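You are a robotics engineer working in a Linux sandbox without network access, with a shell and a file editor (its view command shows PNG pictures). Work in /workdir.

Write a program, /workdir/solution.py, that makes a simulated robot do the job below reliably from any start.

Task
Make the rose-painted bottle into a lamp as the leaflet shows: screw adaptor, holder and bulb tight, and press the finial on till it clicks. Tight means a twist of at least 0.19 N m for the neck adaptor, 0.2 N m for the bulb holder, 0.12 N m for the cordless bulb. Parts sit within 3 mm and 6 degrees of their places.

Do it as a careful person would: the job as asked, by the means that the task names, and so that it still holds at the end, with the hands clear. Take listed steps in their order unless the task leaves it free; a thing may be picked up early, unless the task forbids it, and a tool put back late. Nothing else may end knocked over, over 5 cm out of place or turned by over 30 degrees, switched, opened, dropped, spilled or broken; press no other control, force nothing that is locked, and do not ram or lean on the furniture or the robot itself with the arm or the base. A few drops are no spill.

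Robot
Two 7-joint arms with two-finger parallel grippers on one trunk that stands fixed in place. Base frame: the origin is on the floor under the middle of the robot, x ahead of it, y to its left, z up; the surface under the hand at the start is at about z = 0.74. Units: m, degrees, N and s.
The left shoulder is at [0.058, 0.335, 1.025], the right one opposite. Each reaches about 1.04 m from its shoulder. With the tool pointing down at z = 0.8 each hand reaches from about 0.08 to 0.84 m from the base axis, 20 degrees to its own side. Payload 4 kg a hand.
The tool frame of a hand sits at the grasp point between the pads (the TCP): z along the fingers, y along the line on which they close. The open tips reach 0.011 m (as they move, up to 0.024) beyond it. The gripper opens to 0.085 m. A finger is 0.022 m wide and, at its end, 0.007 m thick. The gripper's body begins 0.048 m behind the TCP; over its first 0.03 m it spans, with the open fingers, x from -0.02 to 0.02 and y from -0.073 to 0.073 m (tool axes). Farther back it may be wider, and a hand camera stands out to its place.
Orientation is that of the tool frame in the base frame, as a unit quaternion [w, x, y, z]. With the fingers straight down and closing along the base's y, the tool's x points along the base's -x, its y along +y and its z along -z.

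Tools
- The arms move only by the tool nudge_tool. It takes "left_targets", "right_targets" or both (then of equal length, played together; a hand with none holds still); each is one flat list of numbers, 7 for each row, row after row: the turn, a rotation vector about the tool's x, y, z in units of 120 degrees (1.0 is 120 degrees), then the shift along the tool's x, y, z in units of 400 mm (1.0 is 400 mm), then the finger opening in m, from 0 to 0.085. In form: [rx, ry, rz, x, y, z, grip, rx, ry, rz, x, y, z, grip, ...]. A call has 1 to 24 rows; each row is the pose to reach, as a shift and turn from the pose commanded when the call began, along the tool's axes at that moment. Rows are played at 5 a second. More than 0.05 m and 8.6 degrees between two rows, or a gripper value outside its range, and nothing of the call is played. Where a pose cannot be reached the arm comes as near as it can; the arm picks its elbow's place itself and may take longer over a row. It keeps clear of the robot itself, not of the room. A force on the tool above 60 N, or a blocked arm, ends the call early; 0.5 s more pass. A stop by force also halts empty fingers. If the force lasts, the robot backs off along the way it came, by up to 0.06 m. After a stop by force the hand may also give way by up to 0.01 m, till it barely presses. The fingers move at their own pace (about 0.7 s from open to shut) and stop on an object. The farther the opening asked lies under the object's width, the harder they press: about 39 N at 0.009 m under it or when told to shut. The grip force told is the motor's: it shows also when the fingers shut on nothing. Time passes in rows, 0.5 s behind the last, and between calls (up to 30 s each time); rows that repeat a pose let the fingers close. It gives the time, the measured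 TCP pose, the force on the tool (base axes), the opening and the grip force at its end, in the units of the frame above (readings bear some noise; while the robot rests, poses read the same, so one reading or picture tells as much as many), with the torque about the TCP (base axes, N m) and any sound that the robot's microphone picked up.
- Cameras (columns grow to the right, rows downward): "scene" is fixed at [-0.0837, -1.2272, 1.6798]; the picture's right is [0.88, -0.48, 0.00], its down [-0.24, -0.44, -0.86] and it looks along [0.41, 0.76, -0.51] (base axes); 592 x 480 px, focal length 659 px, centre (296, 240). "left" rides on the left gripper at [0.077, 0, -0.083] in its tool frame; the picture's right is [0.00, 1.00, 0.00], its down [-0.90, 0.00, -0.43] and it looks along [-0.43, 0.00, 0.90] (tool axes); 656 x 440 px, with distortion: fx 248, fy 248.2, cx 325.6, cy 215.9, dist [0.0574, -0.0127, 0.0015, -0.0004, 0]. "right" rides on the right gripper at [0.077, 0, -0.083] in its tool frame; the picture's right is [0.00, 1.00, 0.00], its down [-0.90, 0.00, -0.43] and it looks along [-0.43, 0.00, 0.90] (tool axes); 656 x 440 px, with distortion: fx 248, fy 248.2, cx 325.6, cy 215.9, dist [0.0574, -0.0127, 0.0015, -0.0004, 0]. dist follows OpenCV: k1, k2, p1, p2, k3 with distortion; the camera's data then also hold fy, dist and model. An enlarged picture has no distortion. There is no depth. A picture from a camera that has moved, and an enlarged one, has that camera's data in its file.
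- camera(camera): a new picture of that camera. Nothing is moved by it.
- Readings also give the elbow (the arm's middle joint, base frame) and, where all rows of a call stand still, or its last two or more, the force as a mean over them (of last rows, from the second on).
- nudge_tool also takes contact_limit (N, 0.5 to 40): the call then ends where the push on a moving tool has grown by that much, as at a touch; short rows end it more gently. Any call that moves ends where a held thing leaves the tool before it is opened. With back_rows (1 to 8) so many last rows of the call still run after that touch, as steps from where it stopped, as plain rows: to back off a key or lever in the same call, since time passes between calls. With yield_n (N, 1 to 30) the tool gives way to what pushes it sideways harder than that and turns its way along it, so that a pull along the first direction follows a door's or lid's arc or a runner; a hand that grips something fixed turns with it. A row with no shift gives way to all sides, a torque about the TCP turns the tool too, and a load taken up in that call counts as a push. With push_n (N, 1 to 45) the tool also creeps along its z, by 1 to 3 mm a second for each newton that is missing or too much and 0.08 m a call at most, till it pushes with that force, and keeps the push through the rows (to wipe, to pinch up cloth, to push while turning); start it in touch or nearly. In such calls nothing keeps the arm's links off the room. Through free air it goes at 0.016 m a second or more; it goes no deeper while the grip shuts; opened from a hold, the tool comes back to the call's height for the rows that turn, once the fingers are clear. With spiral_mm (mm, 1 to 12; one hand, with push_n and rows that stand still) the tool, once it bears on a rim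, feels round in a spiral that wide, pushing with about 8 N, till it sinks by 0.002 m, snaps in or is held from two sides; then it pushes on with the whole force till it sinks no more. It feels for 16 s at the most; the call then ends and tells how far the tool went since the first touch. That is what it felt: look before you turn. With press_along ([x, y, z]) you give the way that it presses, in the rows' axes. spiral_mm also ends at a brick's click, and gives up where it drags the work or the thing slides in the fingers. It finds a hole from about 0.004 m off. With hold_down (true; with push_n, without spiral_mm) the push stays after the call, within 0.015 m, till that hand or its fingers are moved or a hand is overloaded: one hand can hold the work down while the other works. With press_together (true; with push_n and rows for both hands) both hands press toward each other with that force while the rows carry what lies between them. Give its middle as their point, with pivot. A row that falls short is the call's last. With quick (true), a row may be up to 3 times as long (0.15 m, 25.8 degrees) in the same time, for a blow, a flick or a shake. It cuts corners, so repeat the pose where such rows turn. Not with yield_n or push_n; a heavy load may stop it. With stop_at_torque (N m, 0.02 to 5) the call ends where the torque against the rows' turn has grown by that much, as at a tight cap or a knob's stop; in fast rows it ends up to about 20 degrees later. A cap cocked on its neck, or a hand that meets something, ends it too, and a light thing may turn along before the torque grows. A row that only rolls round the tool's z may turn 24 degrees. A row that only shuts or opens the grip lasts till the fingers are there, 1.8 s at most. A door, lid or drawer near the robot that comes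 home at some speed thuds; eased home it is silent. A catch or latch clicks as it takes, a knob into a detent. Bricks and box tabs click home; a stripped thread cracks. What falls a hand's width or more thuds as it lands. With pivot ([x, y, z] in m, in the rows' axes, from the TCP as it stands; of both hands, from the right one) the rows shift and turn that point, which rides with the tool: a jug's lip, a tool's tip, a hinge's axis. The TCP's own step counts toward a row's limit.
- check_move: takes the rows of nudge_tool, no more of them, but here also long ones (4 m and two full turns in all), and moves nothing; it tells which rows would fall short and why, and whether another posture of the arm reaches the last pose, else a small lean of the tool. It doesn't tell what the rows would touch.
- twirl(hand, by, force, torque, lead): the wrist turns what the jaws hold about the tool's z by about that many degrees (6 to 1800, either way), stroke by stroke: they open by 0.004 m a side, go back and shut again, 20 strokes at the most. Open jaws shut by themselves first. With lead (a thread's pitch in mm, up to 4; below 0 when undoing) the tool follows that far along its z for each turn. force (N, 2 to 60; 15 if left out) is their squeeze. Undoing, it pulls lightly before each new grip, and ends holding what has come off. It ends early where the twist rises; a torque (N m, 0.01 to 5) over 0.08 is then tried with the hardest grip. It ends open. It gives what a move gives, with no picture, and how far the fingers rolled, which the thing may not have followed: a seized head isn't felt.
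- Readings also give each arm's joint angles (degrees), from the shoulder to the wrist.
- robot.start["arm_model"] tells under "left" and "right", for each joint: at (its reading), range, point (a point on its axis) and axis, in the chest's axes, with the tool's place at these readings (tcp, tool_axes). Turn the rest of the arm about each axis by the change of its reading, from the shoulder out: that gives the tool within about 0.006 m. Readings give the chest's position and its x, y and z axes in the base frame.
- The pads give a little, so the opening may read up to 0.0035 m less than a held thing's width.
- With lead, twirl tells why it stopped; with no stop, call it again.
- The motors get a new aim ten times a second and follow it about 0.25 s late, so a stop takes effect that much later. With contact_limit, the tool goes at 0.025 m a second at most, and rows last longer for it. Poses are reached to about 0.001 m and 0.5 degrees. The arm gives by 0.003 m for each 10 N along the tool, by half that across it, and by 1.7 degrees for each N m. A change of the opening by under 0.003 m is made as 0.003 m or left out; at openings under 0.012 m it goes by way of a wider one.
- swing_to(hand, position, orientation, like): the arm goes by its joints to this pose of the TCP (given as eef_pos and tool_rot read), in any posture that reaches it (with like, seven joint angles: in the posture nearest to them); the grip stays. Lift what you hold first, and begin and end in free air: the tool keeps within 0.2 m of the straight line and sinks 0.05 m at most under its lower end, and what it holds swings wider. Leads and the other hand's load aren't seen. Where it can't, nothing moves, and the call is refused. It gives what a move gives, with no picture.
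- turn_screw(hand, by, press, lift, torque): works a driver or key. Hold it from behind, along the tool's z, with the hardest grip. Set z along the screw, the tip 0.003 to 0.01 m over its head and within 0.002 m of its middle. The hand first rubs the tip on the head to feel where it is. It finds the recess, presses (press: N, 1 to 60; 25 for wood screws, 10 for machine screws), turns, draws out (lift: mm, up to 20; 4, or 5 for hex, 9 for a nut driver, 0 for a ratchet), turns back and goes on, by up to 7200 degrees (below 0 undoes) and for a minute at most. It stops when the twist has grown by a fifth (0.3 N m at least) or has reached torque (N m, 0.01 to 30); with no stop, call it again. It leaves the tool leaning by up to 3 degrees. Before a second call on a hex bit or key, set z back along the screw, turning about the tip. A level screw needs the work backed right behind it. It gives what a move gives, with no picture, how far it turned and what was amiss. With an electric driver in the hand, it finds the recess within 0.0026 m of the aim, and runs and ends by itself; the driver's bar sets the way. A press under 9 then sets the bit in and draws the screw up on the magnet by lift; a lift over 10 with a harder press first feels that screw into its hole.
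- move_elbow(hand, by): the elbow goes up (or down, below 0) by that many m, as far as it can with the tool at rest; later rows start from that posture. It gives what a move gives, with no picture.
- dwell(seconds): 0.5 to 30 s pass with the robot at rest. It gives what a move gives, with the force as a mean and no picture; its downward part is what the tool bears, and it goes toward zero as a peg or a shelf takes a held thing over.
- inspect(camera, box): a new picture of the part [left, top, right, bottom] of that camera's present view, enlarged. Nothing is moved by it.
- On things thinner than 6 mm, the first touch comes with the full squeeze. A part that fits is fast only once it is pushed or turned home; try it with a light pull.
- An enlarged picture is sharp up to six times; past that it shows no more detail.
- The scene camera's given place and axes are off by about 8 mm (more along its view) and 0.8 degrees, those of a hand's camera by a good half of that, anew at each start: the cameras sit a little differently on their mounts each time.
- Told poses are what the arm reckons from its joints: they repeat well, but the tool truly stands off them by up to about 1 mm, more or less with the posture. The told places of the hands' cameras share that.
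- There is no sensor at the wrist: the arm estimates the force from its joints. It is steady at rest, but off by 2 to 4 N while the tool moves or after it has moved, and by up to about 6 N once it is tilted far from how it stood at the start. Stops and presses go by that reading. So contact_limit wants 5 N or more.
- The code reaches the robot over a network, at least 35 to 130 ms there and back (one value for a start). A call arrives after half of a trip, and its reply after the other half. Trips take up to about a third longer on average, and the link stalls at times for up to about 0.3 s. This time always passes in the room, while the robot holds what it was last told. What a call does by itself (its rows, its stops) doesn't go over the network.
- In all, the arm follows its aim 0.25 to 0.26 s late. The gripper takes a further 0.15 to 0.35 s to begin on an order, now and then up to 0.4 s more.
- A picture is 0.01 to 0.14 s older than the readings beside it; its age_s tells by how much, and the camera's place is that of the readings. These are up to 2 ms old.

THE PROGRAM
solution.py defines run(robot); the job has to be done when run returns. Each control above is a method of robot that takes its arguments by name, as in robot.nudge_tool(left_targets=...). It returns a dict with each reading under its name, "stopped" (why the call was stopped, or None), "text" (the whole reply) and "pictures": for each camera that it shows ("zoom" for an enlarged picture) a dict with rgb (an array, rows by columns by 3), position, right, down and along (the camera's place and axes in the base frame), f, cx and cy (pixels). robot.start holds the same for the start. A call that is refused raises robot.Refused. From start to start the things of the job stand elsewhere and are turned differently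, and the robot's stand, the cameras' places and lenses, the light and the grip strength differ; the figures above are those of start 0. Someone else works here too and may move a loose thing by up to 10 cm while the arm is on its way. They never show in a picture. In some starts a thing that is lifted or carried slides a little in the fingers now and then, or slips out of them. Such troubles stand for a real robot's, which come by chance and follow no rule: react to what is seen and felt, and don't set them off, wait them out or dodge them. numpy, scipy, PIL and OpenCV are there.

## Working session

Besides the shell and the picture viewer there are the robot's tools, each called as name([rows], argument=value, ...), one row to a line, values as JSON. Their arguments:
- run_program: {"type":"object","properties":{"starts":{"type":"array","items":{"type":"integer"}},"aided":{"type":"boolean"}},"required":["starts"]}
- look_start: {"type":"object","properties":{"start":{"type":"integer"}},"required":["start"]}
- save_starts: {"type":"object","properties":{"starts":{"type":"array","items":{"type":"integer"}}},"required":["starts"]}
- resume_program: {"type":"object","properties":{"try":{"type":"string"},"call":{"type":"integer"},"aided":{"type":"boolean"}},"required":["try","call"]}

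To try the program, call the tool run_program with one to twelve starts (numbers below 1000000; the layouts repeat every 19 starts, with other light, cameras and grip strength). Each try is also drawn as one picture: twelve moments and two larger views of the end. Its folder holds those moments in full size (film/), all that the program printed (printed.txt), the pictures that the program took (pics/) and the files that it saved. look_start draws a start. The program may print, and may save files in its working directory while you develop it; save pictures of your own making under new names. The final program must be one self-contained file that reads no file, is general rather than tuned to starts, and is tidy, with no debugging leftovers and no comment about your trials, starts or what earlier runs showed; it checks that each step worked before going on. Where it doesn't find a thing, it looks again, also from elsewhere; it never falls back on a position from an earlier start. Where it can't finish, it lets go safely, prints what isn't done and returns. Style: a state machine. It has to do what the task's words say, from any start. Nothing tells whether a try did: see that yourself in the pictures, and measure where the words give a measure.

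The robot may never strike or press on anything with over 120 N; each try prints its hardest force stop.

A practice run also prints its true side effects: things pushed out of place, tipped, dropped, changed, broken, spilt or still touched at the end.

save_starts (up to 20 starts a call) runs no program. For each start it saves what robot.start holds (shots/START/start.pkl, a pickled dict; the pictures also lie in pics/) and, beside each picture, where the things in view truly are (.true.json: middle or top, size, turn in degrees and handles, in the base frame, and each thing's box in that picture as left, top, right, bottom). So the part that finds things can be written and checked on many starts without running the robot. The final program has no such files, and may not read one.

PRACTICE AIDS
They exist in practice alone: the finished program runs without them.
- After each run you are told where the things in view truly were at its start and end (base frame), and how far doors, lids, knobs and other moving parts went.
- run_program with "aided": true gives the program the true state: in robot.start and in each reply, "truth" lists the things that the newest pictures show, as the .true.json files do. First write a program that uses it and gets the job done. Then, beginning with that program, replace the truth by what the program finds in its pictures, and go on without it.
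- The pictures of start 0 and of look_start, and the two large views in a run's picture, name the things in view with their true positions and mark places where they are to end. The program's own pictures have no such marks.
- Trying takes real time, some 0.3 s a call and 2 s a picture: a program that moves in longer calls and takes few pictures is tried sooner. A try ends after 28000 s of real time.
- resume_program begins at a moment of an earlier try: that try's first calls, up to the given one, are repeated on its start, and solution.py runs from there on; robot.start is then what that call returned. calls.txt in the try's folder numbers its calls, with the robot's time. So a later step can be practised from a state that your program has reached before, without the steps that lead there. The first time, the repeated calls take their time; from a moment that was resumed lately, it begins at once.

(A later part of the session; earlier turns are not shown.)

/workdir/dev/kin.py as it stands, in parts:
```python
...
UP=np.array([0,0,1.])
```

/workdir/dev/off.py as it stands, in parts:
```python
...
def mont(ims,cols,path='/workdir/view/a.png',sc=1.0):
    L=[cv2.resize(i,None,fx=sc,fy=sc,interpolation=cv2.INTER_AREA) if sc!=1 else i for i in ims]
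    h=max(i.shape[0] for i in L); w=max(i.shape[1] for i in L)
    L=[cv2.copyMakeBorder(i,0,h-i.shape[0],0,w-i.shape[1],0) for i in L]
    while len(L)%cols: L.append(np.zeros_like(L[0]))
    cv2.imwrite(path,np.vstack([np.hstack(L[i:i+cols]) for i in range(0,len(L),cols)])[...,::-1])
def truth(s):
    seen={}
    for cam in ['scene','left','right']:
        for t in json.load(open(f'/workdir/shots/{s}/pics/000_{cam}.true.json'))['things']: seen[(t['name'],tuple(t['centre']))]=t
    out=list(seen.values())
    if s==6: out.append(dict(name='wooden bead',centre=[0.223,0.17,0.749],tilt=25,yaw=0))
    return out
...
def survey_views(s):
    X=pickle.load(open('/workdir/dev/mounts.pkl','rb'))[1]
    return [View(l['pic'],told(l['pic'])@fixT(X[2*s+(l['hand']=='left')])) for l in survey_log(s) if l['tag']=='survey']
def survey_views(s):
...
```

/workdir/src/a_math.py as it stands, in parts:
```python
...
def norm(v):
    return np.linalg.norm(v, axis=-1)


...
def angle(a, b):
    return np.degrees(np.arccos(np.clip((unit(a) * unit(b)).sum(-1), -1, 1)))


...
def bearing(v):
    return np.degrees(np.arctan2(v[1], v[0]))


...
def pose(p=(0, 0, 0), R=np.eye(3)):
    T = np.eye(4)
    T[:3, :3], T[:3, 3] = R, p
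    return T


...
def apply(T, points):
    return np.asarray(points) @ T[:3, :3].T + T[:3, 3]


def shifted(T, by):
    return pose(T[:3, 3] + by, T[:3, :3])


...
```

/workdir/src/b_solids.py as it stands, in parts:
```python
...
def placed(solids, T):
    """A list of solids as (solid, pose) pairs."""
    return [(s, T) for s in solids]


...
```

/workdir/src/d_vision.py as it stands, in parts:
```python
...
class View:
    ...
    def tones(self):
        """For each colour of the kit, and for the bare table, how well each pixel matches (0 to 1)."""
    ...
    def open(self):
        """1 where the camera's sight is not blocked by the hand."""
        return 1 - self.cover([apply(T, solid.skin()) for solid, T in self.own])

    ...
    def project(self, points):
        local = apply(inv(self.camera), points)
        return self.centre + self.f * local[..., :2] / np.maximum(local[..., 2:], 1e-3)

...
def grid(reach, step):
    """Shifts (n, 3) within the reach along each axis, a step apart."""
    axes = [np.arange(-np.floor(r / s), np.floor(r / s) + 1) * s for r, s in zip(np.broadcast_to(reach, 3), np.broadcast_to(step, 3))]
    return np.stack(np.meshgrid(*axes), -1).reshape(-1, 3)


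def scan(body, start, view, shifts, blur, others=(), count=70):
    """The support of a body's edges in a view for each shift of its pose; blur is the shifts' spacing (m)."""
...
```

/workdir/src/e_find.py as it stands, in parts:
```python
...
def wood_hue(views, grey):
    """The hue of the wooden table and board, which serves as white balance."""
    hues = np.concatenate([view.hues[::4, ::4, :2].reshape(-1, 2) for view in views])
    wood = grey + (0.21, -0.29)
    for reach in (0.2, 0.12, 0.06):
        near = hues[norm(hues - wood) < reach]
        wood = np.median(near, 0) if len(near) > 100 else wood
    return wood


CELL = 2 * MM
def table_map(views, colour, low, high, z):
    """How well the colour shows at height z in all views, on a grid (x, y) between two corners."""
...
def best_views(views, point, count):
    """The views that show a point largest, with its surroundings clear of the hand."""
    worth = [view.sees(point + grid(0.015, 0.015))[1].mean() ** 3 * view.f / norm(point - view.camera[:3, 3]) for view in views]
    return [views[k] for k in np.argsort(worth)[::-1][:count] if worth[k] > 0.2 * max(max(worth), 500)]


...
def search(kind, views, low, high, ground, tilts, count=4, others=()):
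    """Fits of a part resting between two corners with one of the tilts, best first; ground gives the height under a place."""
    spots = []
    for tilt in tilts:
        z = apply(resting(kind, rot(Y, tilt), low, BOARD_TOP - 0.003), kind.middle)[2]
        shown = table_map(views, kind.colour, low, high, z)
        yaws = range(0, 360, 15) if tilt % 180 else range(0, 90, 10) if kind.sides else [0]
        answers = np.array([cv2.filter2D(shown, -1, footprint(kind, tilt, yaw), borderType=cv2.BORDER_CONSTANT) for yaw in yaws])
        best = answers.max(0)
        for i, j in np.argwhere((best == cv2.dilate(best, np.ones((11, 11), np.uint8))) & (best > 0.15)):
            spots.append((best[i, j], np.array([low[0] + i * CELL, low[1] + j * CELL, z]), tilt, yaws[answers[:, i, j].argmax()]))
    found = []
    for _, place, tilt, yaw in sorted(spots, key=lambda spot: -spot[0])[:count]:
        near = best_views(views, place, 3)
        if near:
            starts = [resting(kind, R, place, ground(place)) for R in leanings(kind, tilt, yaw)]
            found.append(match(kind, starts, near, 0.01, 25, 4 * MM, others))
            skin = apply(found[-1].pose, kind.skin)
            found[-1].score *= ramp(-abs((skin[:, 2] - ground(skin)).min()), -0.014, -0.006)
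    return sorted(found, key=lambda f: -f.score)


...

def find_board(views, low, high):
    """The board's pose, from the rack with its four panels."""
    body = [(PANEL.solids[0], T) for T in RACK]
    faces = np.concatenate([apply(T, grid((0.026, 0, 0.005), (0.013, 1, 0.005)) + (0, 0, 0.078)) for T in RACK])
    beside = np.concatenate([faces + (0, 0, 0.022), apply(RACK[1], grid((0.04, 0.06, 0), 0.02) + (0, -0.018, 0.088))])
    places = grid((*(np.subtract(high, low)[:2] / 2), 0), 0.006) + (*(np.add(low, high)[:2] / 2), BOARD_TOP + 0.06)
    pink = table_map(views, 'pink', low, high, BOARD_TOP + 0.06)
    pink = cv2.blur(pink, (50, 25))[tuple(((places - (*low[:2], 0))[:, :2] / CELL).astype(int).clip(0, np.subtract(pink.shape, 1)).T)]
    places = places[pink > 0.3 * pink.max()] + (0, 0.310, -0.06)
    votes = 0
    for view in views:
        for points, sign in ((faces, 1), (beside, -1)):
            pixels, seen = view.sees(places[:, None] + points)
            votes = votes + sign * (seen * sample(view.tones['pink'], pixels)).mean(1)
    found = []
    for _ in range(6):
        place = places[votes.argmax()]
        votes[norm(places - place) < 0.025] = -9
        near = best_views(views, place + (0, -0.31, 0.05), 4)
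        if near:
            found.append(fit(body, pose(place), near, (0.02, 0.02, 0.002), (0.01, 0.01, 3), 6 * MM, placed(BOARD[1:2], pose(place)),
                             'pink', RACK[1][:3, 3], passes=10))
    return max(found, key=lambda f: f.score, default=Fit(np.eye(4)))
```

View /workdir/view/a.png

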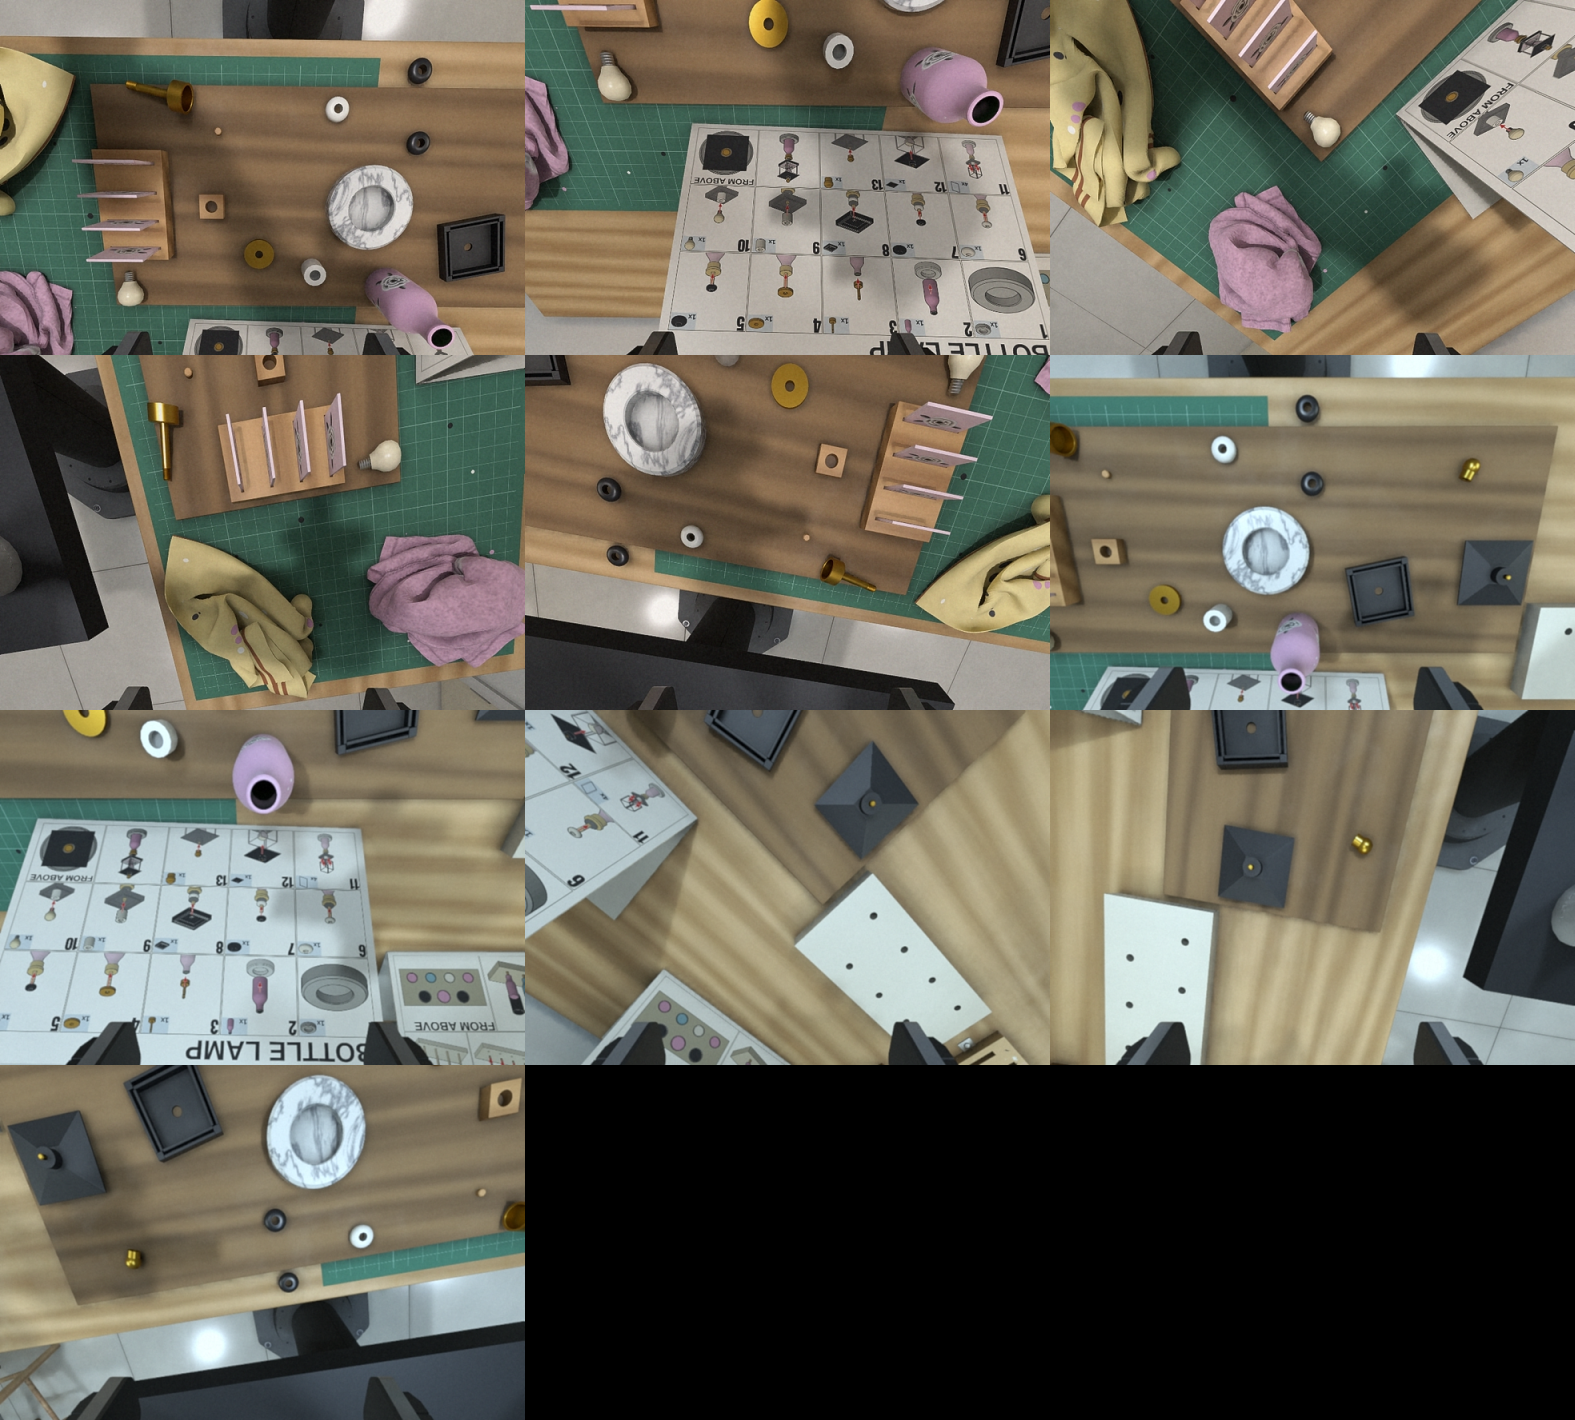

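```bash
cd /workdir; python - <<'E'
s=open('src/e_find.py').read()
i=s.index('def find_board')
s=s[:i]+'''def peaks(image, spacing, least):
    """Indices of the local maxima of a map, highest first."""
    found = np.argwhere((image == cv2.dilate(image, np.ones((spacing, spacing), np.uint8))) & (image > least))
    return found[np.argsort(-image[tuple(found.T)])]


def find_board(views, low, high):
    """The board's pose, from the rack with its four panels."""
    body, middle = [(PANEL.solids[0], T) for T in RACK], np.mean([apply(T, PANEL.middle) for T in RACK], 0)
    pink = cv2.GaussianBlur(table_map(views, 'pink', low, high, BOARD_TOP + 0.06), (0, 0), 0.02 / CELL)
    shifts, found = grid((0.06, 0.04, 0), 0.003), []
    for cell in peaks(pink, 21, 0.03)[:8]:
        start = pose((*(np.add(low[:2], cell * CELL) - middle[:2]), BOARD_TOP))
        near = best_views(views, apply(start, middle), 4)
        if near:
            start = shifted(start, shifts[sum(scan(body, start, view, shifts, 3 * MM, count=150) for view in near).argmax()])
            found.append(fit(body, start, near, (0.02, 0.02, 0.002), (0.01, 0.01, 3), 4 * MM, placed(BOARD[1:2], start), 'pink', middle))
    return max(found, key=lambda f: f.score, default=Fit(np.eye(4)))
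'''
s=s.replace("wood = grey + (0.21, -0.29)","wood = grey + (0.16, -0.21)")
s=s.replace("""for i, j in np.argwhere((best == cv2.dilate(best, np.ones((11, 11), np.uint8))) & (best > 0.15)):""","""for i, j in peaks(best, 11, 0.15):""")
open('src/e_find.py','w').write(s)
E
cat > dev/f1.py <<'E'
exec(open('/workdir/dev/off.py').read())
for s in range(19):
    t0=time.time(); S=survey_views(s); t1=time.time()
    T=truth(s); c=np.mean([t['centre'] for t in T if 'panel' in t['name']],0)+[0,.31,-.047]
    b=find_board(S,(0.15,-0.65),(0.9,0.3))
    print(s,'board',round(b.score,2),((b.pose[:3,3]-c)*1e3).round(1),round(bearing(b.pose[:3,0]),1),round(t1-t0,1),round(time.time()-t1,1))
E
python dev/f1.py
```

```text
0 board 0.94 [ 1.5  0.4 -0.8] -0.0 0.5 0.7
1 board 0.92 [ 2.4 -1.1  0.9] -0.0 0.5 0.8
2 board 0.94 [ 0.3  0.6 -0.1] 0.1 0.4 0.8
3 board 0.93 [-0.4  0.4 -0.5] 0.0 0.4 0.7
4 board 0.95 [-0.1 -1.  -0.6] -0.0 0.4 1.0
5 board 0.94 [4.2 0.3 0.4] -1.0 0.4 0.7
6 board 0.93 [ 0.5 -0.4  0.1] 0.1 0.4 0.7
7 board 0.87 [-2.9  0.3 -0.1] 0.4 0.4 0.6
8 board 0.93 [-0.2 -0.3 -0.3] -0.0 0.4 0.6
9 board 0.92 [ 0.2  0.5 -0.2] -0.0 0.3 0.7
10 board 0.92 [ 0.6 -1.6  0. ] 0.2 0.3 0.7
11 board 0.88 [ 0.7 -1.2 -0.2] 0.1 0.4 1.0
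12 board 0.31 [366.2 224.3  -0.2] -1.8 0.3 0.9
13 board 0.87 [ 1.8 -1.1 -0.4] 0.1 0.4 0.7
14 board 0.79 [ 0.3 -2.2 -0.5] -0.0 0.4 0.7
15 board 0.9 [ 0.2 -1.1 -0.7] 0.1 0.4 0.9
16 board 0.93 [1.  1.2 0.3] -0.1 0.4 0.7
17 board 0.91 [1.1 0.4 0.3] 0.2 0.4 0.8
18 board 0.93 [ 1.2 -1.1  0.3] 0.0 0.4 0.7
```

```bash
cd /workdir; cat > dev/g1.py <<'E'
exec(open('/workdir/dev/off.py').read())
S=survey_views(12)
low,high=(0.15,-0.65),(0.9,0.3)
m=table_map(S,'pink',low,high,BOARD_TOP+.06)
pink=cv2.GaussianBlur(m,(0,0),10)
print([(tuple((np.add(low,c*CELL)).round(2)),pink[tuple(c)].round(2)) for c in peaks(pink,21,0.03)])
g=lambda a:np.dstack([(a*255).astype(np.uint8)]*3)
mont([v.rgb for v in S[:5]]+[g(m),g(S[0].tones['pink']),g(S[3].tones['pink'])],3,sc=0.7)
for t in truth(12): 
    if 'panel' in t['name']: print(t['name'],t['centre'],t.get('size'),t.get('yaw'),t.get('tilt'))
E
python dev/g1.py
```

```text
[((np.float64(0.56), np.float64(0.12)), np.float32(0.71)), ((np.float64(0.87), np.float64(-0.1)), np.float32(0.28)), ((np.float64(0.88), np.float64(0.24)), np.float32(0.25)), ((np.float64(0.81), np.float64(-0.33)), np.float32(0.18)), ((np.float64(0.82), np.float64(-0.22)), np.float32(0.17)), ((np.float64(0.82), np.float64(-0.44)), np.float32(0.15)), ((np.float64(0.83), np.float64(0.18)), np.float32(0.14)), ((np.float64(0.65), np.float64(-0.26)), np.float32(0.14)), ((np.float64(0.65), np.float64(-0.03)), np.float32(0.11)), ((np.float64(0.73), np.float64(-0.29)), np.float32(0.1)), ((np.float64(0.74), np.float64(-0.38)), np.float32(0.1)), ((np.float64(0.73), np.float64(-0.2)), np.float32(0.1)), ((np.float64(0.22), np.float64(0.24)), np.float32(0.1)), ((np.float64(0.22), np.float64(0.01)), np.float32(0.1)), ((np.float64(0.21), np.float64(0.12)), np.float32(0.1)), ((np.float64(0.66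), np.float64(-0.11)), np.float32(0.1)), ((np.float64(0.9), np.float64(-0.48)), np.float32(0.1)), ((np.float64(0.74), np.float64(-0.11)), np.float32(0.09)), ((np.float64(0.21), np.float64(-0.11)), np.float32(0.09)), ((np.float64(0.47), np.float64(-0.11)), np.float32(0.08)), ((np.float64(0.49), np.float64(-0.39)), np.float32(0.08)), ((np.float64(0.57), np.float64(0.3)), np.float32(0.08)), ((np.float64(0.46), np.float64(0.18)), np.float32(0.08)), ((np.float64(0.38), np.float64(0.08)), np.float32(0.07)), ((np.float64(0.31), np.float64(-0.17)), np.float32(0.03))]
shade panel [0.381, -0.415, 0.796] [0.064, 0.003, 0.088] -90.0 0
shade panel [0.417, -0.415, 0.796] [0.064, 0.003, 0.088] -90.0 0
shade panel [0.453, -0.415, 0.796] [0.064, 0.003, 0.088] -90.0 0
shade panel [0.489, -0.415, 0.796] [0.064, 0.003, 0.088] -90.0 0
```

View /workdir/view/a.png

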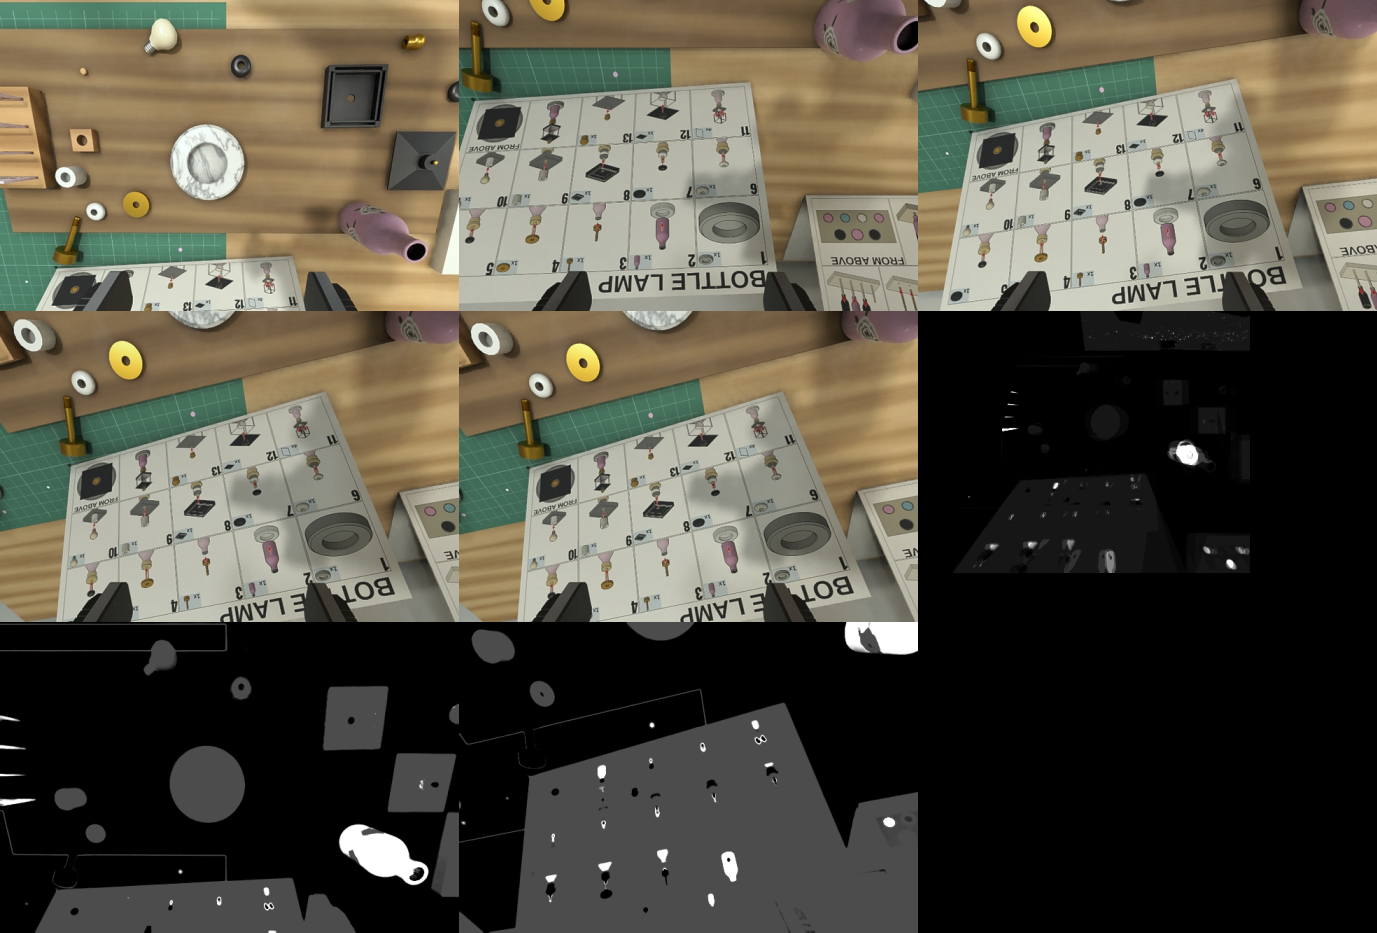

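```bash
cd /workdir; cat > dev/f2.py <<'E'
exec(open('/workdir/dev/off.py').read())
KINDS=[(FOOT,'lamp foot',[0]),(BOTTLE,'lamp bottle',[0,90]),(BASE,'shade base',[0]),(ROOF,'shade roof',[0]),(ADAPTOR,'neck adaptor',[101]),(DISH,'brass dish',[0]),
 (BLACK_BEAD,'wooden bead',[0]),(WHITE_BEAD,'wooden bead',[0]),(HOLDER,'bulb holder',[0]),(BULB,'cordless bulb',[72]),(FINIAL,'finial',[90])]
def mkground(b):
    def ground(p):
        q=apply(inv(b),np.asarray(p,float)); return np.where((np.abs(q[...,0])<0.15)&(np.abs(q[...,1])<0.357),BOARD_TOP,TABLE)
    return ground
for s in map(int,sys.argv[1:]):
    S=survey_views(s); T=truth(s); c=np.mean([t['centre'] for t in T if 'panel' in t['name']],0)+[0,.31,-.047]
    ground=mkground(pose(c)); line=[]; t0=time.time()
    for kind,name,tilts in KINDS:
        F=search(kind,S,(c[0]-0.24,c[1]-0.46,0),(c[0]+0.3,c[1]+0.46,0),ground,tilts,count=5)
        out=[]
        for f in F[:4]:
            m=apply(f.pose,kind.middle); d=[(norm(m-t['centre']),t) for t in T]; d,t=min(d,key=lambda x:x[0])
            tl=angle(f.pose[:3,2],UP)
            out.append(f"{f.score:.2f}"+(f"[{d*1e3:.0f}mm,{tl-t['tilt']:.0f}]" if t['name']==name and d<0.02 else f"({t['name'].split()[-1] if d<0.03 else '-'})"))
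        line.append(kind.name.split()[-1][:4]+('' if 'bead' not in kind.name else kind.name[0])+' '+' '.join(out[:3]))
    print(s,round(time.time()-t0),' | '.join(line))
E
(python dev/f2.py 0 1 2 3 4 5 6 7 8 9 > /tmp/a.txt 2>&1 &  python dev/f2.py 10 11 12 13 14 15 16 17 18 > /tmp/b.txt 2>&1; wait); cat /tmp/a.txt /tmp/b.txt
```

```text
0 12 foot 0.86[3mm,0] 0.13(-) 0.03(roof) | bott 0.84[3mm,0] 0.21(-) 0.16(-) | base 0.72[4mm,0] 0.29(roof) 0.19(-) | roof 0.88[2mm,1] 0.41(base) 0.33(base) | adap 0.79[3mm,0] 0.18(-) 0.12(-) | dish 0.86[1mm,1] 0.21(adaptor) 0.07(finial) | beadb 0.84[3mm,8] 0.52(-) 0.33(-) | beadw 0.51(holder) 0.44(-) 0.34(bulb) | hold 0.91[3mm,1] 0.52(bulb) 0.18(-) | bulb 0.76[4mm,2] 0.46(-) 0.38(holder) | fini 0.87[3mm,-7] 0.56(-) 0.31(dish)
1 11 foot 0.91[3mm,2] 0.08(-) 0.06(-) | bott 0.78[1mm,0] 0.18(-) 0.16(-) | base 0.71[4mm,1] 0.28(roof) 0.15(-) | roof 0.88[1mm,0] 0.39(base) 0.34(-) | adap 0.81[2mm,1] 0.17(dish) 0.12(-) | dish 0.90[3mm,1] 0.31(adaptor) 0.04(finial) | beadb 0.80[6mm,3] 0.79[1mm,1] 0.29(-) | beadw 0.92[3mm,3] 0.52(holder) 0.46(bulb) | hold 0.93[3mm,1] 0.61(bulb) 0.25(bead) | bulb 0.87[4mm,-0] 0.36(-) 0.22(-) | fini 0.78[6mm,-2] 0.44(dish) 0.42(dish)
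2 11 foot 0.86[2mm,1] 0.12(-) 0.05(-) | bott 0.80[0mm,0] 0.17(-) 0.10(-) | base 0.50[3mm,8] 0.18(roof) 0.16(-) | roof 0.88[1mm,0] 0.29(base) 0.19(-) | adap 0.88[2mm,-0] 0.11(dish) 0.09(dish) | dish 0.92[4mm,1] 0.32(adaptor) 0.07(finial) | beadb 0.85[1mm,6] 0.83[2mm,8] 0.29(-) | beadw 0.93[3mm,4] 0.42(-) 0.30(-) | hold 0.88[1mm,1] 0.37(-) 0.37(bulb) | bulb 0.83[2mm,-6] 0.39(-) 0.39(-) | fini 0.87[1mm,-32] 0.52(adaptor) 0.43(dish)
3 10 foot 0.87[2mm,1] 0.08(-) 0.06(-) | bott 0.80[1mm,0] 0.18(-) 0.13(-) | base 0.60[3mm,0] 0.26(roof) 0.09(-) | roof 0.85[2mm,0] 0.29(base) 0.14(-) | adap 0.91[5mm,1] 0.14(dish) 0.13(dish) | dish 0.94[2mm,2] 0.26(adaptor) 0.08(finial) | beadb 0.80[3mm,6] 0.76[3mm,18] 0.43(-) | beadw 0.87[4mm,8] 0.44(holder) 0.24(bulb) | hold 0.94[2mm,1] 0.36(bulb) 0.31(-) | bulb 0.85[3mm,-6] 0.39(-) 0.21(-) | fini 0.78[2mm,-14] 0.56(-) 0.45(dish)
4 9 foot 0.85[1mm,1] 0.02(-) 0.01(base) | bott 0.82[3mm,0] 0.16(-) 0.11(-) | base 0.46[5mm,1] 0.22(-) 0.09(-) | roof 0.65[4mm,5] 0.42(base) 0.20(-) | adap 0.87[1mm,0] 0.11(dish) 0.10(dish) | dish 0.95[1mm,0] 0.35(adaptor) 0.31(finial) | beadb 0.59(-) 0.48(-) 0.39[12mm,0] | beadw 0.52(holder) 0.41(-) 0.32(bulb) | hold 0.94[3mm,1] 0.47(bulb) 0.35(-) | bulb 0.90[1mm,-0] 0.56(holder) 0.30(-) | fini 0.86[1mm,-22] 0.43(dish) 0.41(dish)
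5 9 foot 0.84[2mm,1] 0.04(-) 0.02(-) | bott 0.83[2mm,0] 0.19(-) 0.17(-) | base 0.71[1mm,0] 0.28(roof) 0.10(-) | roof 0.82[1mm,0] 0.27(base) 0.13(-) | adap 0.84[2mm,-1] 0.21(dish) 0.07(dish) | dish 0.91[2mm,0] 0.20(adaptor) 0.07(adaptor) | beadb 0.83[2mm,5] 0.79[2mm,11] 0.33(-) | beadw 0.91[1mm,2] 0.36(bulb) 0.26(-) | hold 0.91[1mm,1] 0.39(bulb) 0.29(bead) | bulb 0.90[2mm,1] 0.39(-) 0.31(-) | fini 0.84[2mm,-3] 0.43(dish) 0.31(-)
6 10 foot 0.88[1mm,3] 0.13(-) 0.04(base) | bott 0.83[1mm,0] 0.19(-) 0.13(-) | base 0.59[3mm,0] 0.34(roof) 0.06(-) | roof 0.86[0mm,0] 0.52(base) 0.10(-) | adap 0.88[2mm,1] 0.24(dish) 0.15(-) | dish 0.93[1mm,1] 0.07(adaptor) 0.05(finial) | beadb 0.85[1mm,7] 0.35(-) 0.34(-) | beadw 0.93[2mm,3] 0.21(-) 0.17(bulb) | hold 0.84[1mm,2] 0.39(bead) 0.20(-) | bulb 0.82[1mm,-1] 0.33(-) 0.25(-) | fini 0.89[1mm,0] 0.55(-) 0.46(dish)
7 10 foot 0.87[1mm,2] 0.06(-) 0.05(base) | bott 0.86[1mm,0] 0.19(-) 0.13(-) | base 0.58[4mm,1] 0.36(roof) 0.19(-) | roof 0.85[1mm,0] 0.29(base) 0.18(-) | adap 0.80[3mm,0] 0.22(dish) 0.12(-) | dish 0.89[1mm,1] 0.28(adaptor) 0.08(finial) | beadb 0.88[1mm,7] 0.86[1mm,5] 0.37(-) | beadw 0.90[3mm,3] 0.25(-) 0.22(-) | hold 0.43(bulb) 0.37(bead) 0.27[8mm,12] | bulb 0.83[2mm,-4] 0.31(-) 0.21(-) | fini 0.88[1mm,-14] 0.48(dish) 0.45(dish)
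8 10 foot 0.92[1mm,1] 0.14(-) 0.13(-) | bott 0.77[1mm,0] 0.27(-) 0.24(-) | base 0.85[6mm,0] 0.32(roof) 0.24(-) | roof 0.89[4mm,0] 0.25(-) 0.24(base) | adap 0.91[4mm,0] 0.11(dish) 0.06(-) | dish 0.88[1mm,2] 0.31(adaptor) 0.10(finial) | beadb 0.93[5mm,1] 0.83[6mm,2] 0.32(-) | beadw 0.91[0mm,3] 0.43(bulb) 0.33(holder) | hold 0.91[1mm,1] 0.25(bead) 0.22(bulb) | bulb 0.73[1mm,2] 0.39(holder) 0.36(-) | fini 0.84[1mm,-2] 0.51(dish) 0.40(-)
9 10 foot 0.89[2mm,1] 0.13(-) 0.05(-) | bott 0.89[1mm,0] 0.37(bottle) 0.15(-) | base 0.82[1mm,1] 0.26(roof) 0.13(-) | roof 0.90[1mm,0] 0.33(base) 0.13(-) | adap 0.85[1mm,-1] 0.17(dish) 0.09(dish) | dish 0.92[1mm,2] 0.28(-) 0.06(finial) | beadb 0.86[1mm,9] 0.86[1mm,5] 0.46(-) | beadw 0.86[1mm,4] 0.47(holder) 0.33(bulb) | hold 0.87[1mm,1] 0.43(bulb) 0.35(bead) | bulb 0.84[1mm,-0] 0.43(-) 0.34(-) | fini 0.90[1mm,-0] 0.51(-) 0.44(dish)
10 12 foot 0.83[0mm,4] 0.05(-) 0.04(-) | bott 0.81[1mm,0] 0.14(-) 0.11(-) | base 0.79[1mm,1] 0.28(roof) 0.11(-) | roof 0.87[1mm,0] 0.31(base) 0.11(-) | adap 0.74[4mm,2] 0.14(dish) 0.12(dish) | dish 0.92[3mm,5] 0.34(adaptor) 0.09(finial) | beadb 0.84[1mm,7] 0.84[3mm,9] 0.35(-) | beadw 0.88[2mm,3] 0.49(holder) 0.39(-) | hold 0.91[2mm,1] 0.31(bead) 0.23(bulb) | bulb 0.76[4mm,-7] 0.37(-) 0.36(holder) | fini 0.83[2mm,-2] 0.50(dish) 0.49(-)
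11 10 foot 0.84[2mm,1] 0.05(-) 0.04(roof) | bott 0.63[5mm,1] 0.16[20mm,1] 0.15(-) | base 0.59[4mm,1] 0.37(roof) 0.08(-) | roof 0.87[2mm,0] 0.23(base) 0.14(-) | adap 0.79[5mm,0] 0.14(-) 0.11(-) | dish 0.89[2mm,6] 0.29(adaptor) 0.23(-) | beadb 0.76[6mm,5] 0.74[2mm,11] 0.49(-) | beadw 0.78[2mm,4] 0.49(holder) 0.25(-) | hold 0.86[1mm,1] 0.38(-) 0.37(bead) | bulb 0.72[2mm,-7] 0.55(-) 0.45(-) | fini 0.71[4mm,-4] 0.43(dish) 0.35(-)
12 10 foot 0.91[1mm,0] 0.02(-) 0.01(base) | bott 0.81[1mm,0] 0.07(-) 0.03(-) | base 0.82[1mm,0] 0.33(roof) 0.15(-) | roof 0.90[0mm,0] 0.43(base) 0.30(base) | adap 0.93[3mm,0] 0.13(dish) 0.13(dish) | dish 0.92[3mm,16] 0.45(-) 0.09(finial) | beadb 0.90[1mm,2] 0.88[2mm,5] 0.41(-) | beadw 0.92[4mm,4] 0.44(-) 0.21(-) | hold 0.93[2mm,2] 0.46(-) 0.35(bead) | bulb 0.77[3mm,-1] 0.41(-) 0.41(-) | fini 0.87[1mm,-5] 0.68(-) 0.48(dish)
13 10 foot 0.75[1mm,2] 0.13(-) 0.05(-) | bott 0.82[1mm,0] 0.16(-) 0.15(-) | base 0.51[5mm,6] 0.28(roof) 0.16(-) | roof 0.89[1mm,0] 0.17(-) 0.13(base) | adap 0.11(dish) 0.09(dish) 0.09(dish) | dish 0.78[2mm,7] 0.08(adaptor) 0.04(finial) | beadb 0.80[2mm,6] 0.52(-) 0.35(-) | beadw 0.87[3mm,4] 0.50(holder) 0.45(-) | hold 0.91[3mm,1] 0.28(bead) 0.27(bulb) | bulb 0.80[3mm,1] 0.44(-) 0.37(holder) | fini 0.81[4mm,2] 0.32(dish) 0.30(dish)
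14 10 foot 0.75[2mm,3] 0.10(-) 0.09(-) | bott 0.83[1mm,0] 0.15(-) 0.14(-) | base 0.55[4mm,5] 0.27(roof) 0.16(-) | roof 0.85[2mm,1] 0.46(base) 0.11(-) | adap 0.76[4mm,-1] 0.10(dish) 0.08(dish) | dish 0.85[2mm,6] 0.30(-) 0.06(finial) | beadb 0.74[2mm,7] 0.45[5mm,25] 0.30(-) | beadw 0.82[2mm,6] 0.35(holder) 0.27(bulb) | hold 0.84[2mm,1] 0.27(-) 0.24(-) | bulb 0.64[3mm,1] 0.34(-) 0.31(-) | fini 0.68[4mm,1] 0.43(-) 0.37(dish)
15 9 foot 0.86[1mm,0] 0.16(-) 0.03(roof) | bott 0.84[1mm,0] 0.16(-) 0.04(-) | base 0.56[5mm,8] 0.22(roof) 0.17(-) | roof 0.49[5mm,2] 0.32[20mm,3] 0.23(-) | adap 0.84[3mm,0] 0.16(dish) 0.13(dish) | dish 0.79[6mm,8] 0.29(adaptor) 0.07(finial) | beadb 0.23(-) 0.19(-) 0.18(-) | beadw 0.66[2mm,4] 0.25(-) 0.22(bulb) | hold 0.92[1mm,1] 0.41(bulb) 0.34(-) | bulb 0.85[1mm,-3] 0.42(holder) 0.37(-) | fini 0.85[2mm,-12] 0.50(-) 0.45(dish)
16 10 foot 0.87[2mm,2] 0.09(-) 0.08(-) | bott 0.83[2mm,0] 0.18(-) 0.13(-) | base 0.82[1mm,1] 0.27(roof) 0.10(-) | roof 0.89[1mm,0] 0.43(base) 0.14(-) | adap 0.89[2mm,1] 0.15(dish) 0.11(-) | dish 0.93[1mm,-0] 0.45(adaptor) 0.08(finial) | beadb 0.88[1mm,3] 0.34(-) 0.30(-) | beadw 0.91[1mm,3] 0.55(holder) 0.41(bulb) | hold 0.93[3mm,1] 0.51(bulb) 0.25(bead) | bulb 0.76[3mm,-21] 0.37(-) 0.34(-) | fini 0.90[3mm,-6] 0.54(-) 0.47(dish)
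17 10 foot 0.91[3mm,0] 0.10(-) 0.09(-) | bott 0.82[2mm,0] 0.22(-) 0.16(-) | base 0.78[1mm,1] 0.17(roof) 0.15(-) | roof 0.88[2mm,0] 0.25(-) 0.24(base) | adap 0.81[3mm,1] 0.15(dish) 0.13(dish) | dish 0.91[3mm,2] 0.27(adaptor) 0.08(finial) | beadb 0.83[1mm,10] 0.81[2mm,9] 0.33(-) | beadw 0.90[3mm,3] 0.35(bulb) 0.24(-) | hold 0.89[3mm,1] 0.48(bulb) 0.29(-) | bulb 0.83[2mm,-3] 0.34(-) 0.33(-) | fini 0.82[1mm,12] 0.46(-) 0.41(dish)
18 11 foot 0.85[1mm,3] 0.07(-) 0.02(-) | bott 0.84[1mm,0] 0.15(-) 0.10(-) | base 0.81[1mm,1] 0.26(roof) 0.10(-) | roof 0.88[1mm,0] 0.42(base) 0.06(-) | adap 0.84[2mm,-1] 0.15(dish) 0.12(dish) | dish 0.91[4mm,9] 0.30(adaptor) 0.10(finial) | beadb 0.86[2mm,3] 0.85[1mm,3] 0.51(-) | beadw 0.90[2mm,3] 0.48(holder) 0.42(-) | hold 0.91[2mm,1] 0.47(bulb) 0.25(bead) | bulb 0.83[2mm,-1] 0.38(-) 0.36(-) | fini 0.88[2mm,-4] 0.49(-) 0.45(dish)
```

```bash
cd /workdir; cat > dev/g1.py <<'E'
exec(open('/workdir/dev/off.py').read())
ims=[]
for s,names in ((0,['wooden bead']),(6,['wooden bead']),(7,['bulb holder']),(13,['neck adaptor','wooden bead']),(16,['wooden bead']),(14,['wooden bead'])):
    S=survey_views(s)
    for t in truth(s):
        if t['name'] in names:
            c=np.array(t['centre']); V=best_views(S,c,3); print(s,t['name'],c,t['tilt'],len(V))
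            row=[]
            for v in V:
                p=v.project(c).astype(int); im=cv2.copyMakeBorder(v.rgb,60,60,60,60,0)[p[1]:p[1]+120,p[0]:p[0]+120].copy(); cv2.putText(im,str(s),(2,12),0,0.5,(255,255,0),1); row.append(im)
            while len(row)<3: row.append(np.zeros((120,120,3),np.uint8))
            ims.append(np.hstack(row))
mont(ims,4,sc=1.0)
E
python dev/g1.py
```

```text
0 wooden bead [0.451 0.053 0.755] 0 3
0 wooden bead [ 0.67  -0.251  0.755] 0 3
0 wooden bead [0.428 0.355 0.751] 41 3
6 wooden bead [ 0.387 -0.133  0.755] 0 3
6 wooden bead [0.448 0.375 0.755] 0 3
6 wooden bead [0.223 0.17  0.749] 25 3
7 bulb holder [ 0.28  -0.26   0.766] 0 3
13 wooden bead [0.428 0.197 0.751] 41 3
13 wooden bead [ 0.635 -0.175  0.755] 0 3
13 wooden bead [0.476 0.258 0.755] 0 3
13 neck adaptor [ 0.612 -0.395  0.753] 101 3
16 wooden bead [0.323 0.361 0.75 ] 29 3
16 wooden bead [ 0.383 -0.26   0.755] 0 3
16 wooden bead [0.38  0.35  0.755] 0 3
14 wooden bead [ 0.543 -0.046  0.755] 0 3
14 wooden bead [ 0.393 -0.288  0.755] 0 3
14 wooden bead [0.467 0.03  0.755] 0 3
```

View /workdir/view/a.png

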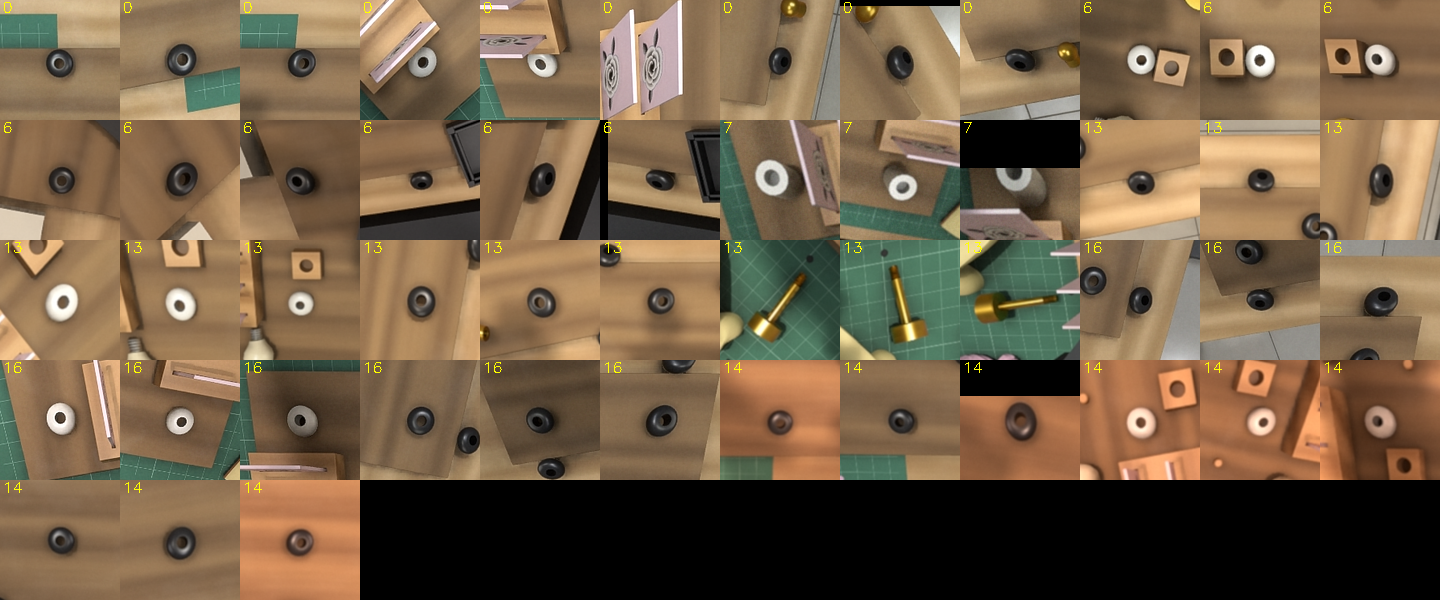

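```bash
cd /workdir; for r in 013 014 015 016 017; do echo "== $r"; grep -n -i -E "twirl|roll|twist" runs/${r}_start0/printed.txt | cut -c1-420 | head -8; done; tail -30 runs/016_start0/calls.txt | cut -c1-200; cat dev/m5.py | head -50; ls runs/016_start0
```

```text
== 013
1:twirl {'by': 90, 'force': 60, 'torque': 0.25, 'lead': 3} t 163.0 p [0.5857, 0.046, 0.9583] F [1.5, 2.6, -0.7] M [-0.43, 0.32, 0.11] o 0.0155 g 0.0 q [42.7, 52.8, 24.2, 41.2, -19.8, 88.8, -162.3] stop None ['fingers rolled: 90.0', 'strokes: 2']
14:fingers rolled: 90.0
== 014
2:twirl {'by': 900, 'force': 20, 'torque': 0.26, 'lead': 3} t 121.3 p [0.5918, 0.0468, 0.943] F [0.3, 0.9, 0.6] M [-0.16, 0.03, 0.08] o 0.0101 g 38.8 q [33.5, 53.2, -5.7, 41.5, 4.8, 85.0, -27.8] stop the grip shut on nothing ['fingers rolled: 260.0', 'strokes: 2', 'stopped: the grip shut on nothing']
6:twirl {'by': 90, 'force': 20, 'torque': 0.26, 'lead': 3} t 128.5 p [0.5889, 0.0411, 0.9436] F [0.1, 1.7, 0.8] M [-0.19, 0.23, 0.13] o 0.0155 g 0.6 q [38.9, 51.9, 11.5, 44.1, -9.0, 84.3, -111.5] stop None ['fingers rolled: 90.0', 'strokes: 2']
== 015
== 016
== 017
89 194.7 s nudge_tool
90 196.2 s nudge_tool
91 197.0 s nudge_tool
92 197.0 s inspect
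93 199.0 s nudge_tool
94 200.4 s nudge_tool
95 201.7 s nudge_tool
96 201.8 s camera
97 203.1 s nudge_tool
98 205.2 s nudge_tool
99 205.3 s camera
100 206.6 s nudge_tool
101 208.0 s nudge_tool
102 208.0 s camera
103 209.4 s nudge_tool
104 211.5 s nudge_tool
105 211.5 s camera
106 212.9 s nudge_tool
107 214.2 s nudge_tool
108 214.2 s camera
109 215.8 s nudge_tool
110 217.2 s nudge_tool
111 217.2 s camera
112 218.6 s nudge_tool
113 219.9 s nudge_tool
114 219.9 s camera
115 221.3 s nudge_tool
116 222.7 s nudge_tool
117 222.7 s camera
118 222.8 s camera
def run(robot):
    h=begin(robot); L,R='left','right'
    h.rel(R,grip=0.05,hold=2); h.show(R,'open'); print(h.r['left_moment'])
    for d in (90,120,150,180):
        rows=[]
        for i in range(1,19): rows+=[0,0,-d*i/18/120,0,0,0,0.05]
        print(d,robot.check_move(right_targets=rows)['text'][:300])
    h.rel(R,w=(0,0,70),n=6)
    h.rel(R,(0,0,-0.02),n=8,contact_limit=6); h.show(R,'deepest')
    h.rel(R,(0,0,0.002),n=1); h.show(R,'up'); h.shot(R,[216,150,436,400])
    h.rel(R,grip=0.0,hold=3); h.show(R,'grip cap'); print(h.r['left_moment'])
    for k in range(16):
        h.rel(R,w=(0,0,-7),n=2,hold=2); print(k,h.r['right_moment'][2],h.r['left_moment'][2],h.r['right_joint angles'][6],h.r['right_opening'],h.extra(),end=' ')
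        if k%2: see(h,'scene',['adaptor'])
    see(h,'scene',['bottle','foot'])
calls.txt
film
film.png
pics
printed.txt
solution.py
```

```bash
cd /workdir; tail -40 runs/017_start0/printed.txt | cut -c1-260; cat dev/m6.py; python - <<'E'
import pickle
s=pickle.load(open('/workdir/shots/0/start.pkl','rb'))
print(s.keys()); print(s['text'][:1500]); print({k:v for k,v in s['pictures']['left'].items() if k!='rgb'})
E
```

```text
    neck adaptor [0.585, 0.046, 0.938] -106.0 0
pick 243.0 [0.5105, -0.0653, 1.0195] F [-0.2, 2.3, 1.7] Mz 0.12 o 0.0 []
    brass dish [0.45, -0.186, 0.753] 21.0 0
Traceback (most recent call last):
  File "solution.py", line 208, in run
    over(h,k,name,rod,1.01,Rg)
    ~~~~^^^^^^^^^^^^^^^^^^^^^^
  File "solution.py", line 196, in over
    h.rel(k,d)
    ~~~~~^^^^^
  File "solution.py", line 38, in rel
    s.r=s.robot.nudge_tool(**{h+'_targets':[float(x) for x in rows]},**kw); return s.r
        ~~~~~~~~~~~~~~~~~~^^^^^^^^^^^^^^^^^^^^^^^^^^^^^^^^^^^^^^^^^^^^^^^^
Refused: row 1 steps farther than a row can; nothing moved
def run(robot):
    h=begin(robot); L,R='left','right'
    h.rel(R,grip=0.05,hold=2); h.rel(R,(0,0,0.09),n=3); h.go(R,[0.45,-0.15,1.05],Rz(-90)@DOWN)
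    h.rel(L,grip=0.085,hold=2); h.rel(L,-0.08*h.pose(L)[1][:,2],n=3); h.go(L,[0.42,0.25,1.05],Rz(90)@DOWN)
    rod=near(h,'adaptor',np.zeros(3))
    for name,k,p,w,yaw in (('dish',R,[0.45,-0.186,0.7735],0.06,-90),('bead',R,[0.451,0.053,0.7745],0.045,-90),('bead',R,[0.67,-0.251,0.7745],0.045,-90),('bead',L,[0.427,0.355,0.768],0.045,90)):
        if p[0]==0.67: yaw=0
        Rg=Rz(yaw)@DOWN
        if p[0]==0.67: Rg=Ry(25)@DOWN; p=np.array([0.67,-0.251,0.756])-0.016*Rg[:,2]
        if k==L: h.go(R,[0.4,-0.3,1.1]); Rg=DOWN
        pick(h,k,p,Rg,w)
        over(h,k,name,rod,1.01,Rg)
        h.shot(k,[236,180,416,340])
        h.rel(k,(0,0,-0.075),n=20,contact_limit=6); short(h,k,'down')
        if h.pose(k)[0][2]>0.99:
            h.rel(k,n=3,push_n=8,spiral_mm=3,press_along=[float(x) for x in -Rg[2]]); short(h,k,'spiral')
            h.rel(k,(0,0,-0.065),n=20,contact_limit=6); short(h,k,'down')
        h.rel(k,grip=w,hold=2); near(h,name,h.pose(k)[0],k); h.rel(k,(0,0,0.09),n=3)
    h.shot(L,[216,150,436,380])
dict_keys(['stopped', 'text', 't', 'left_eef_pos', 'left_tool_rot', 'left_ft_force', 'left_moment', 'left_opening', 'left_grip_force', 'left_joint angles', 'left_elbow', 'right_eef_pos', 'right_tool_rot', 'right_ft_force', 'right_moment', 'right_opening', 'right_grip_force', 'right_joint angles', 'right_elbow', 'chest position', 'chest axes', 'pictures', 'arm_model'])
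t: 0.0
left_eef_pos: [0.4877, 0.24, 1.0502]
left_tool_rot: [0.002, 0.0, 1.0, 0.001]
left_ft_force: [0.0, 0.0, 0.0]
left_moment: [0.0, 0.0, 0.0]
left_opening: 0.0853
left_grip_force: 0.2
left_joint angles: [-27.3, 30.6, -65.0, 82.8, 27.8, 83.8, 142.6]
left_elbow: [0.242, 0.4339, 1.3899]
right_eef_pos: [0.4325, -0.1563, 1.1023]
right_tool_rot: [0.0, 0.0, 1.0, 0.0]
right_ft_force: [0.0, 0.0, 0.0]
right_moment: [0.0, 0.0, 0.0]
right_opening: 0.0853
right_grip_force: 0.1
right_joint angles: [-3.0, 17.2, -38.9, 79.7, 10.7, 86.8, 144.8]
right_elbow: [0.1799, -0.343, 1.4279]
chest position: [-0.0001, -0.0001, 1.025]
chest axes: [[1.0, 0.0, 0.0], [0.0, 1.0, 0.0], [0.0, 0.0, 1.0]]
{'position': array([0.4113, 0.2393, 1.1323]), 'right': array([9.e-04, 1.e+00, 7.e-04]), 'down': array([ 0.9014, -0.0012,  0.4329]), 'along': array([ 4.329e-01,  2.000e-04, -9.014e-01]), 'f': 248.0, 'cx': 325.6, 'cy': 215.9, 'fy': 248.2, 'dist': array([ 0.0574, -0.0127,  0.0015, -0.0004,  0.    ]), 'model': 'radial', 'age_s': 0.029}
```

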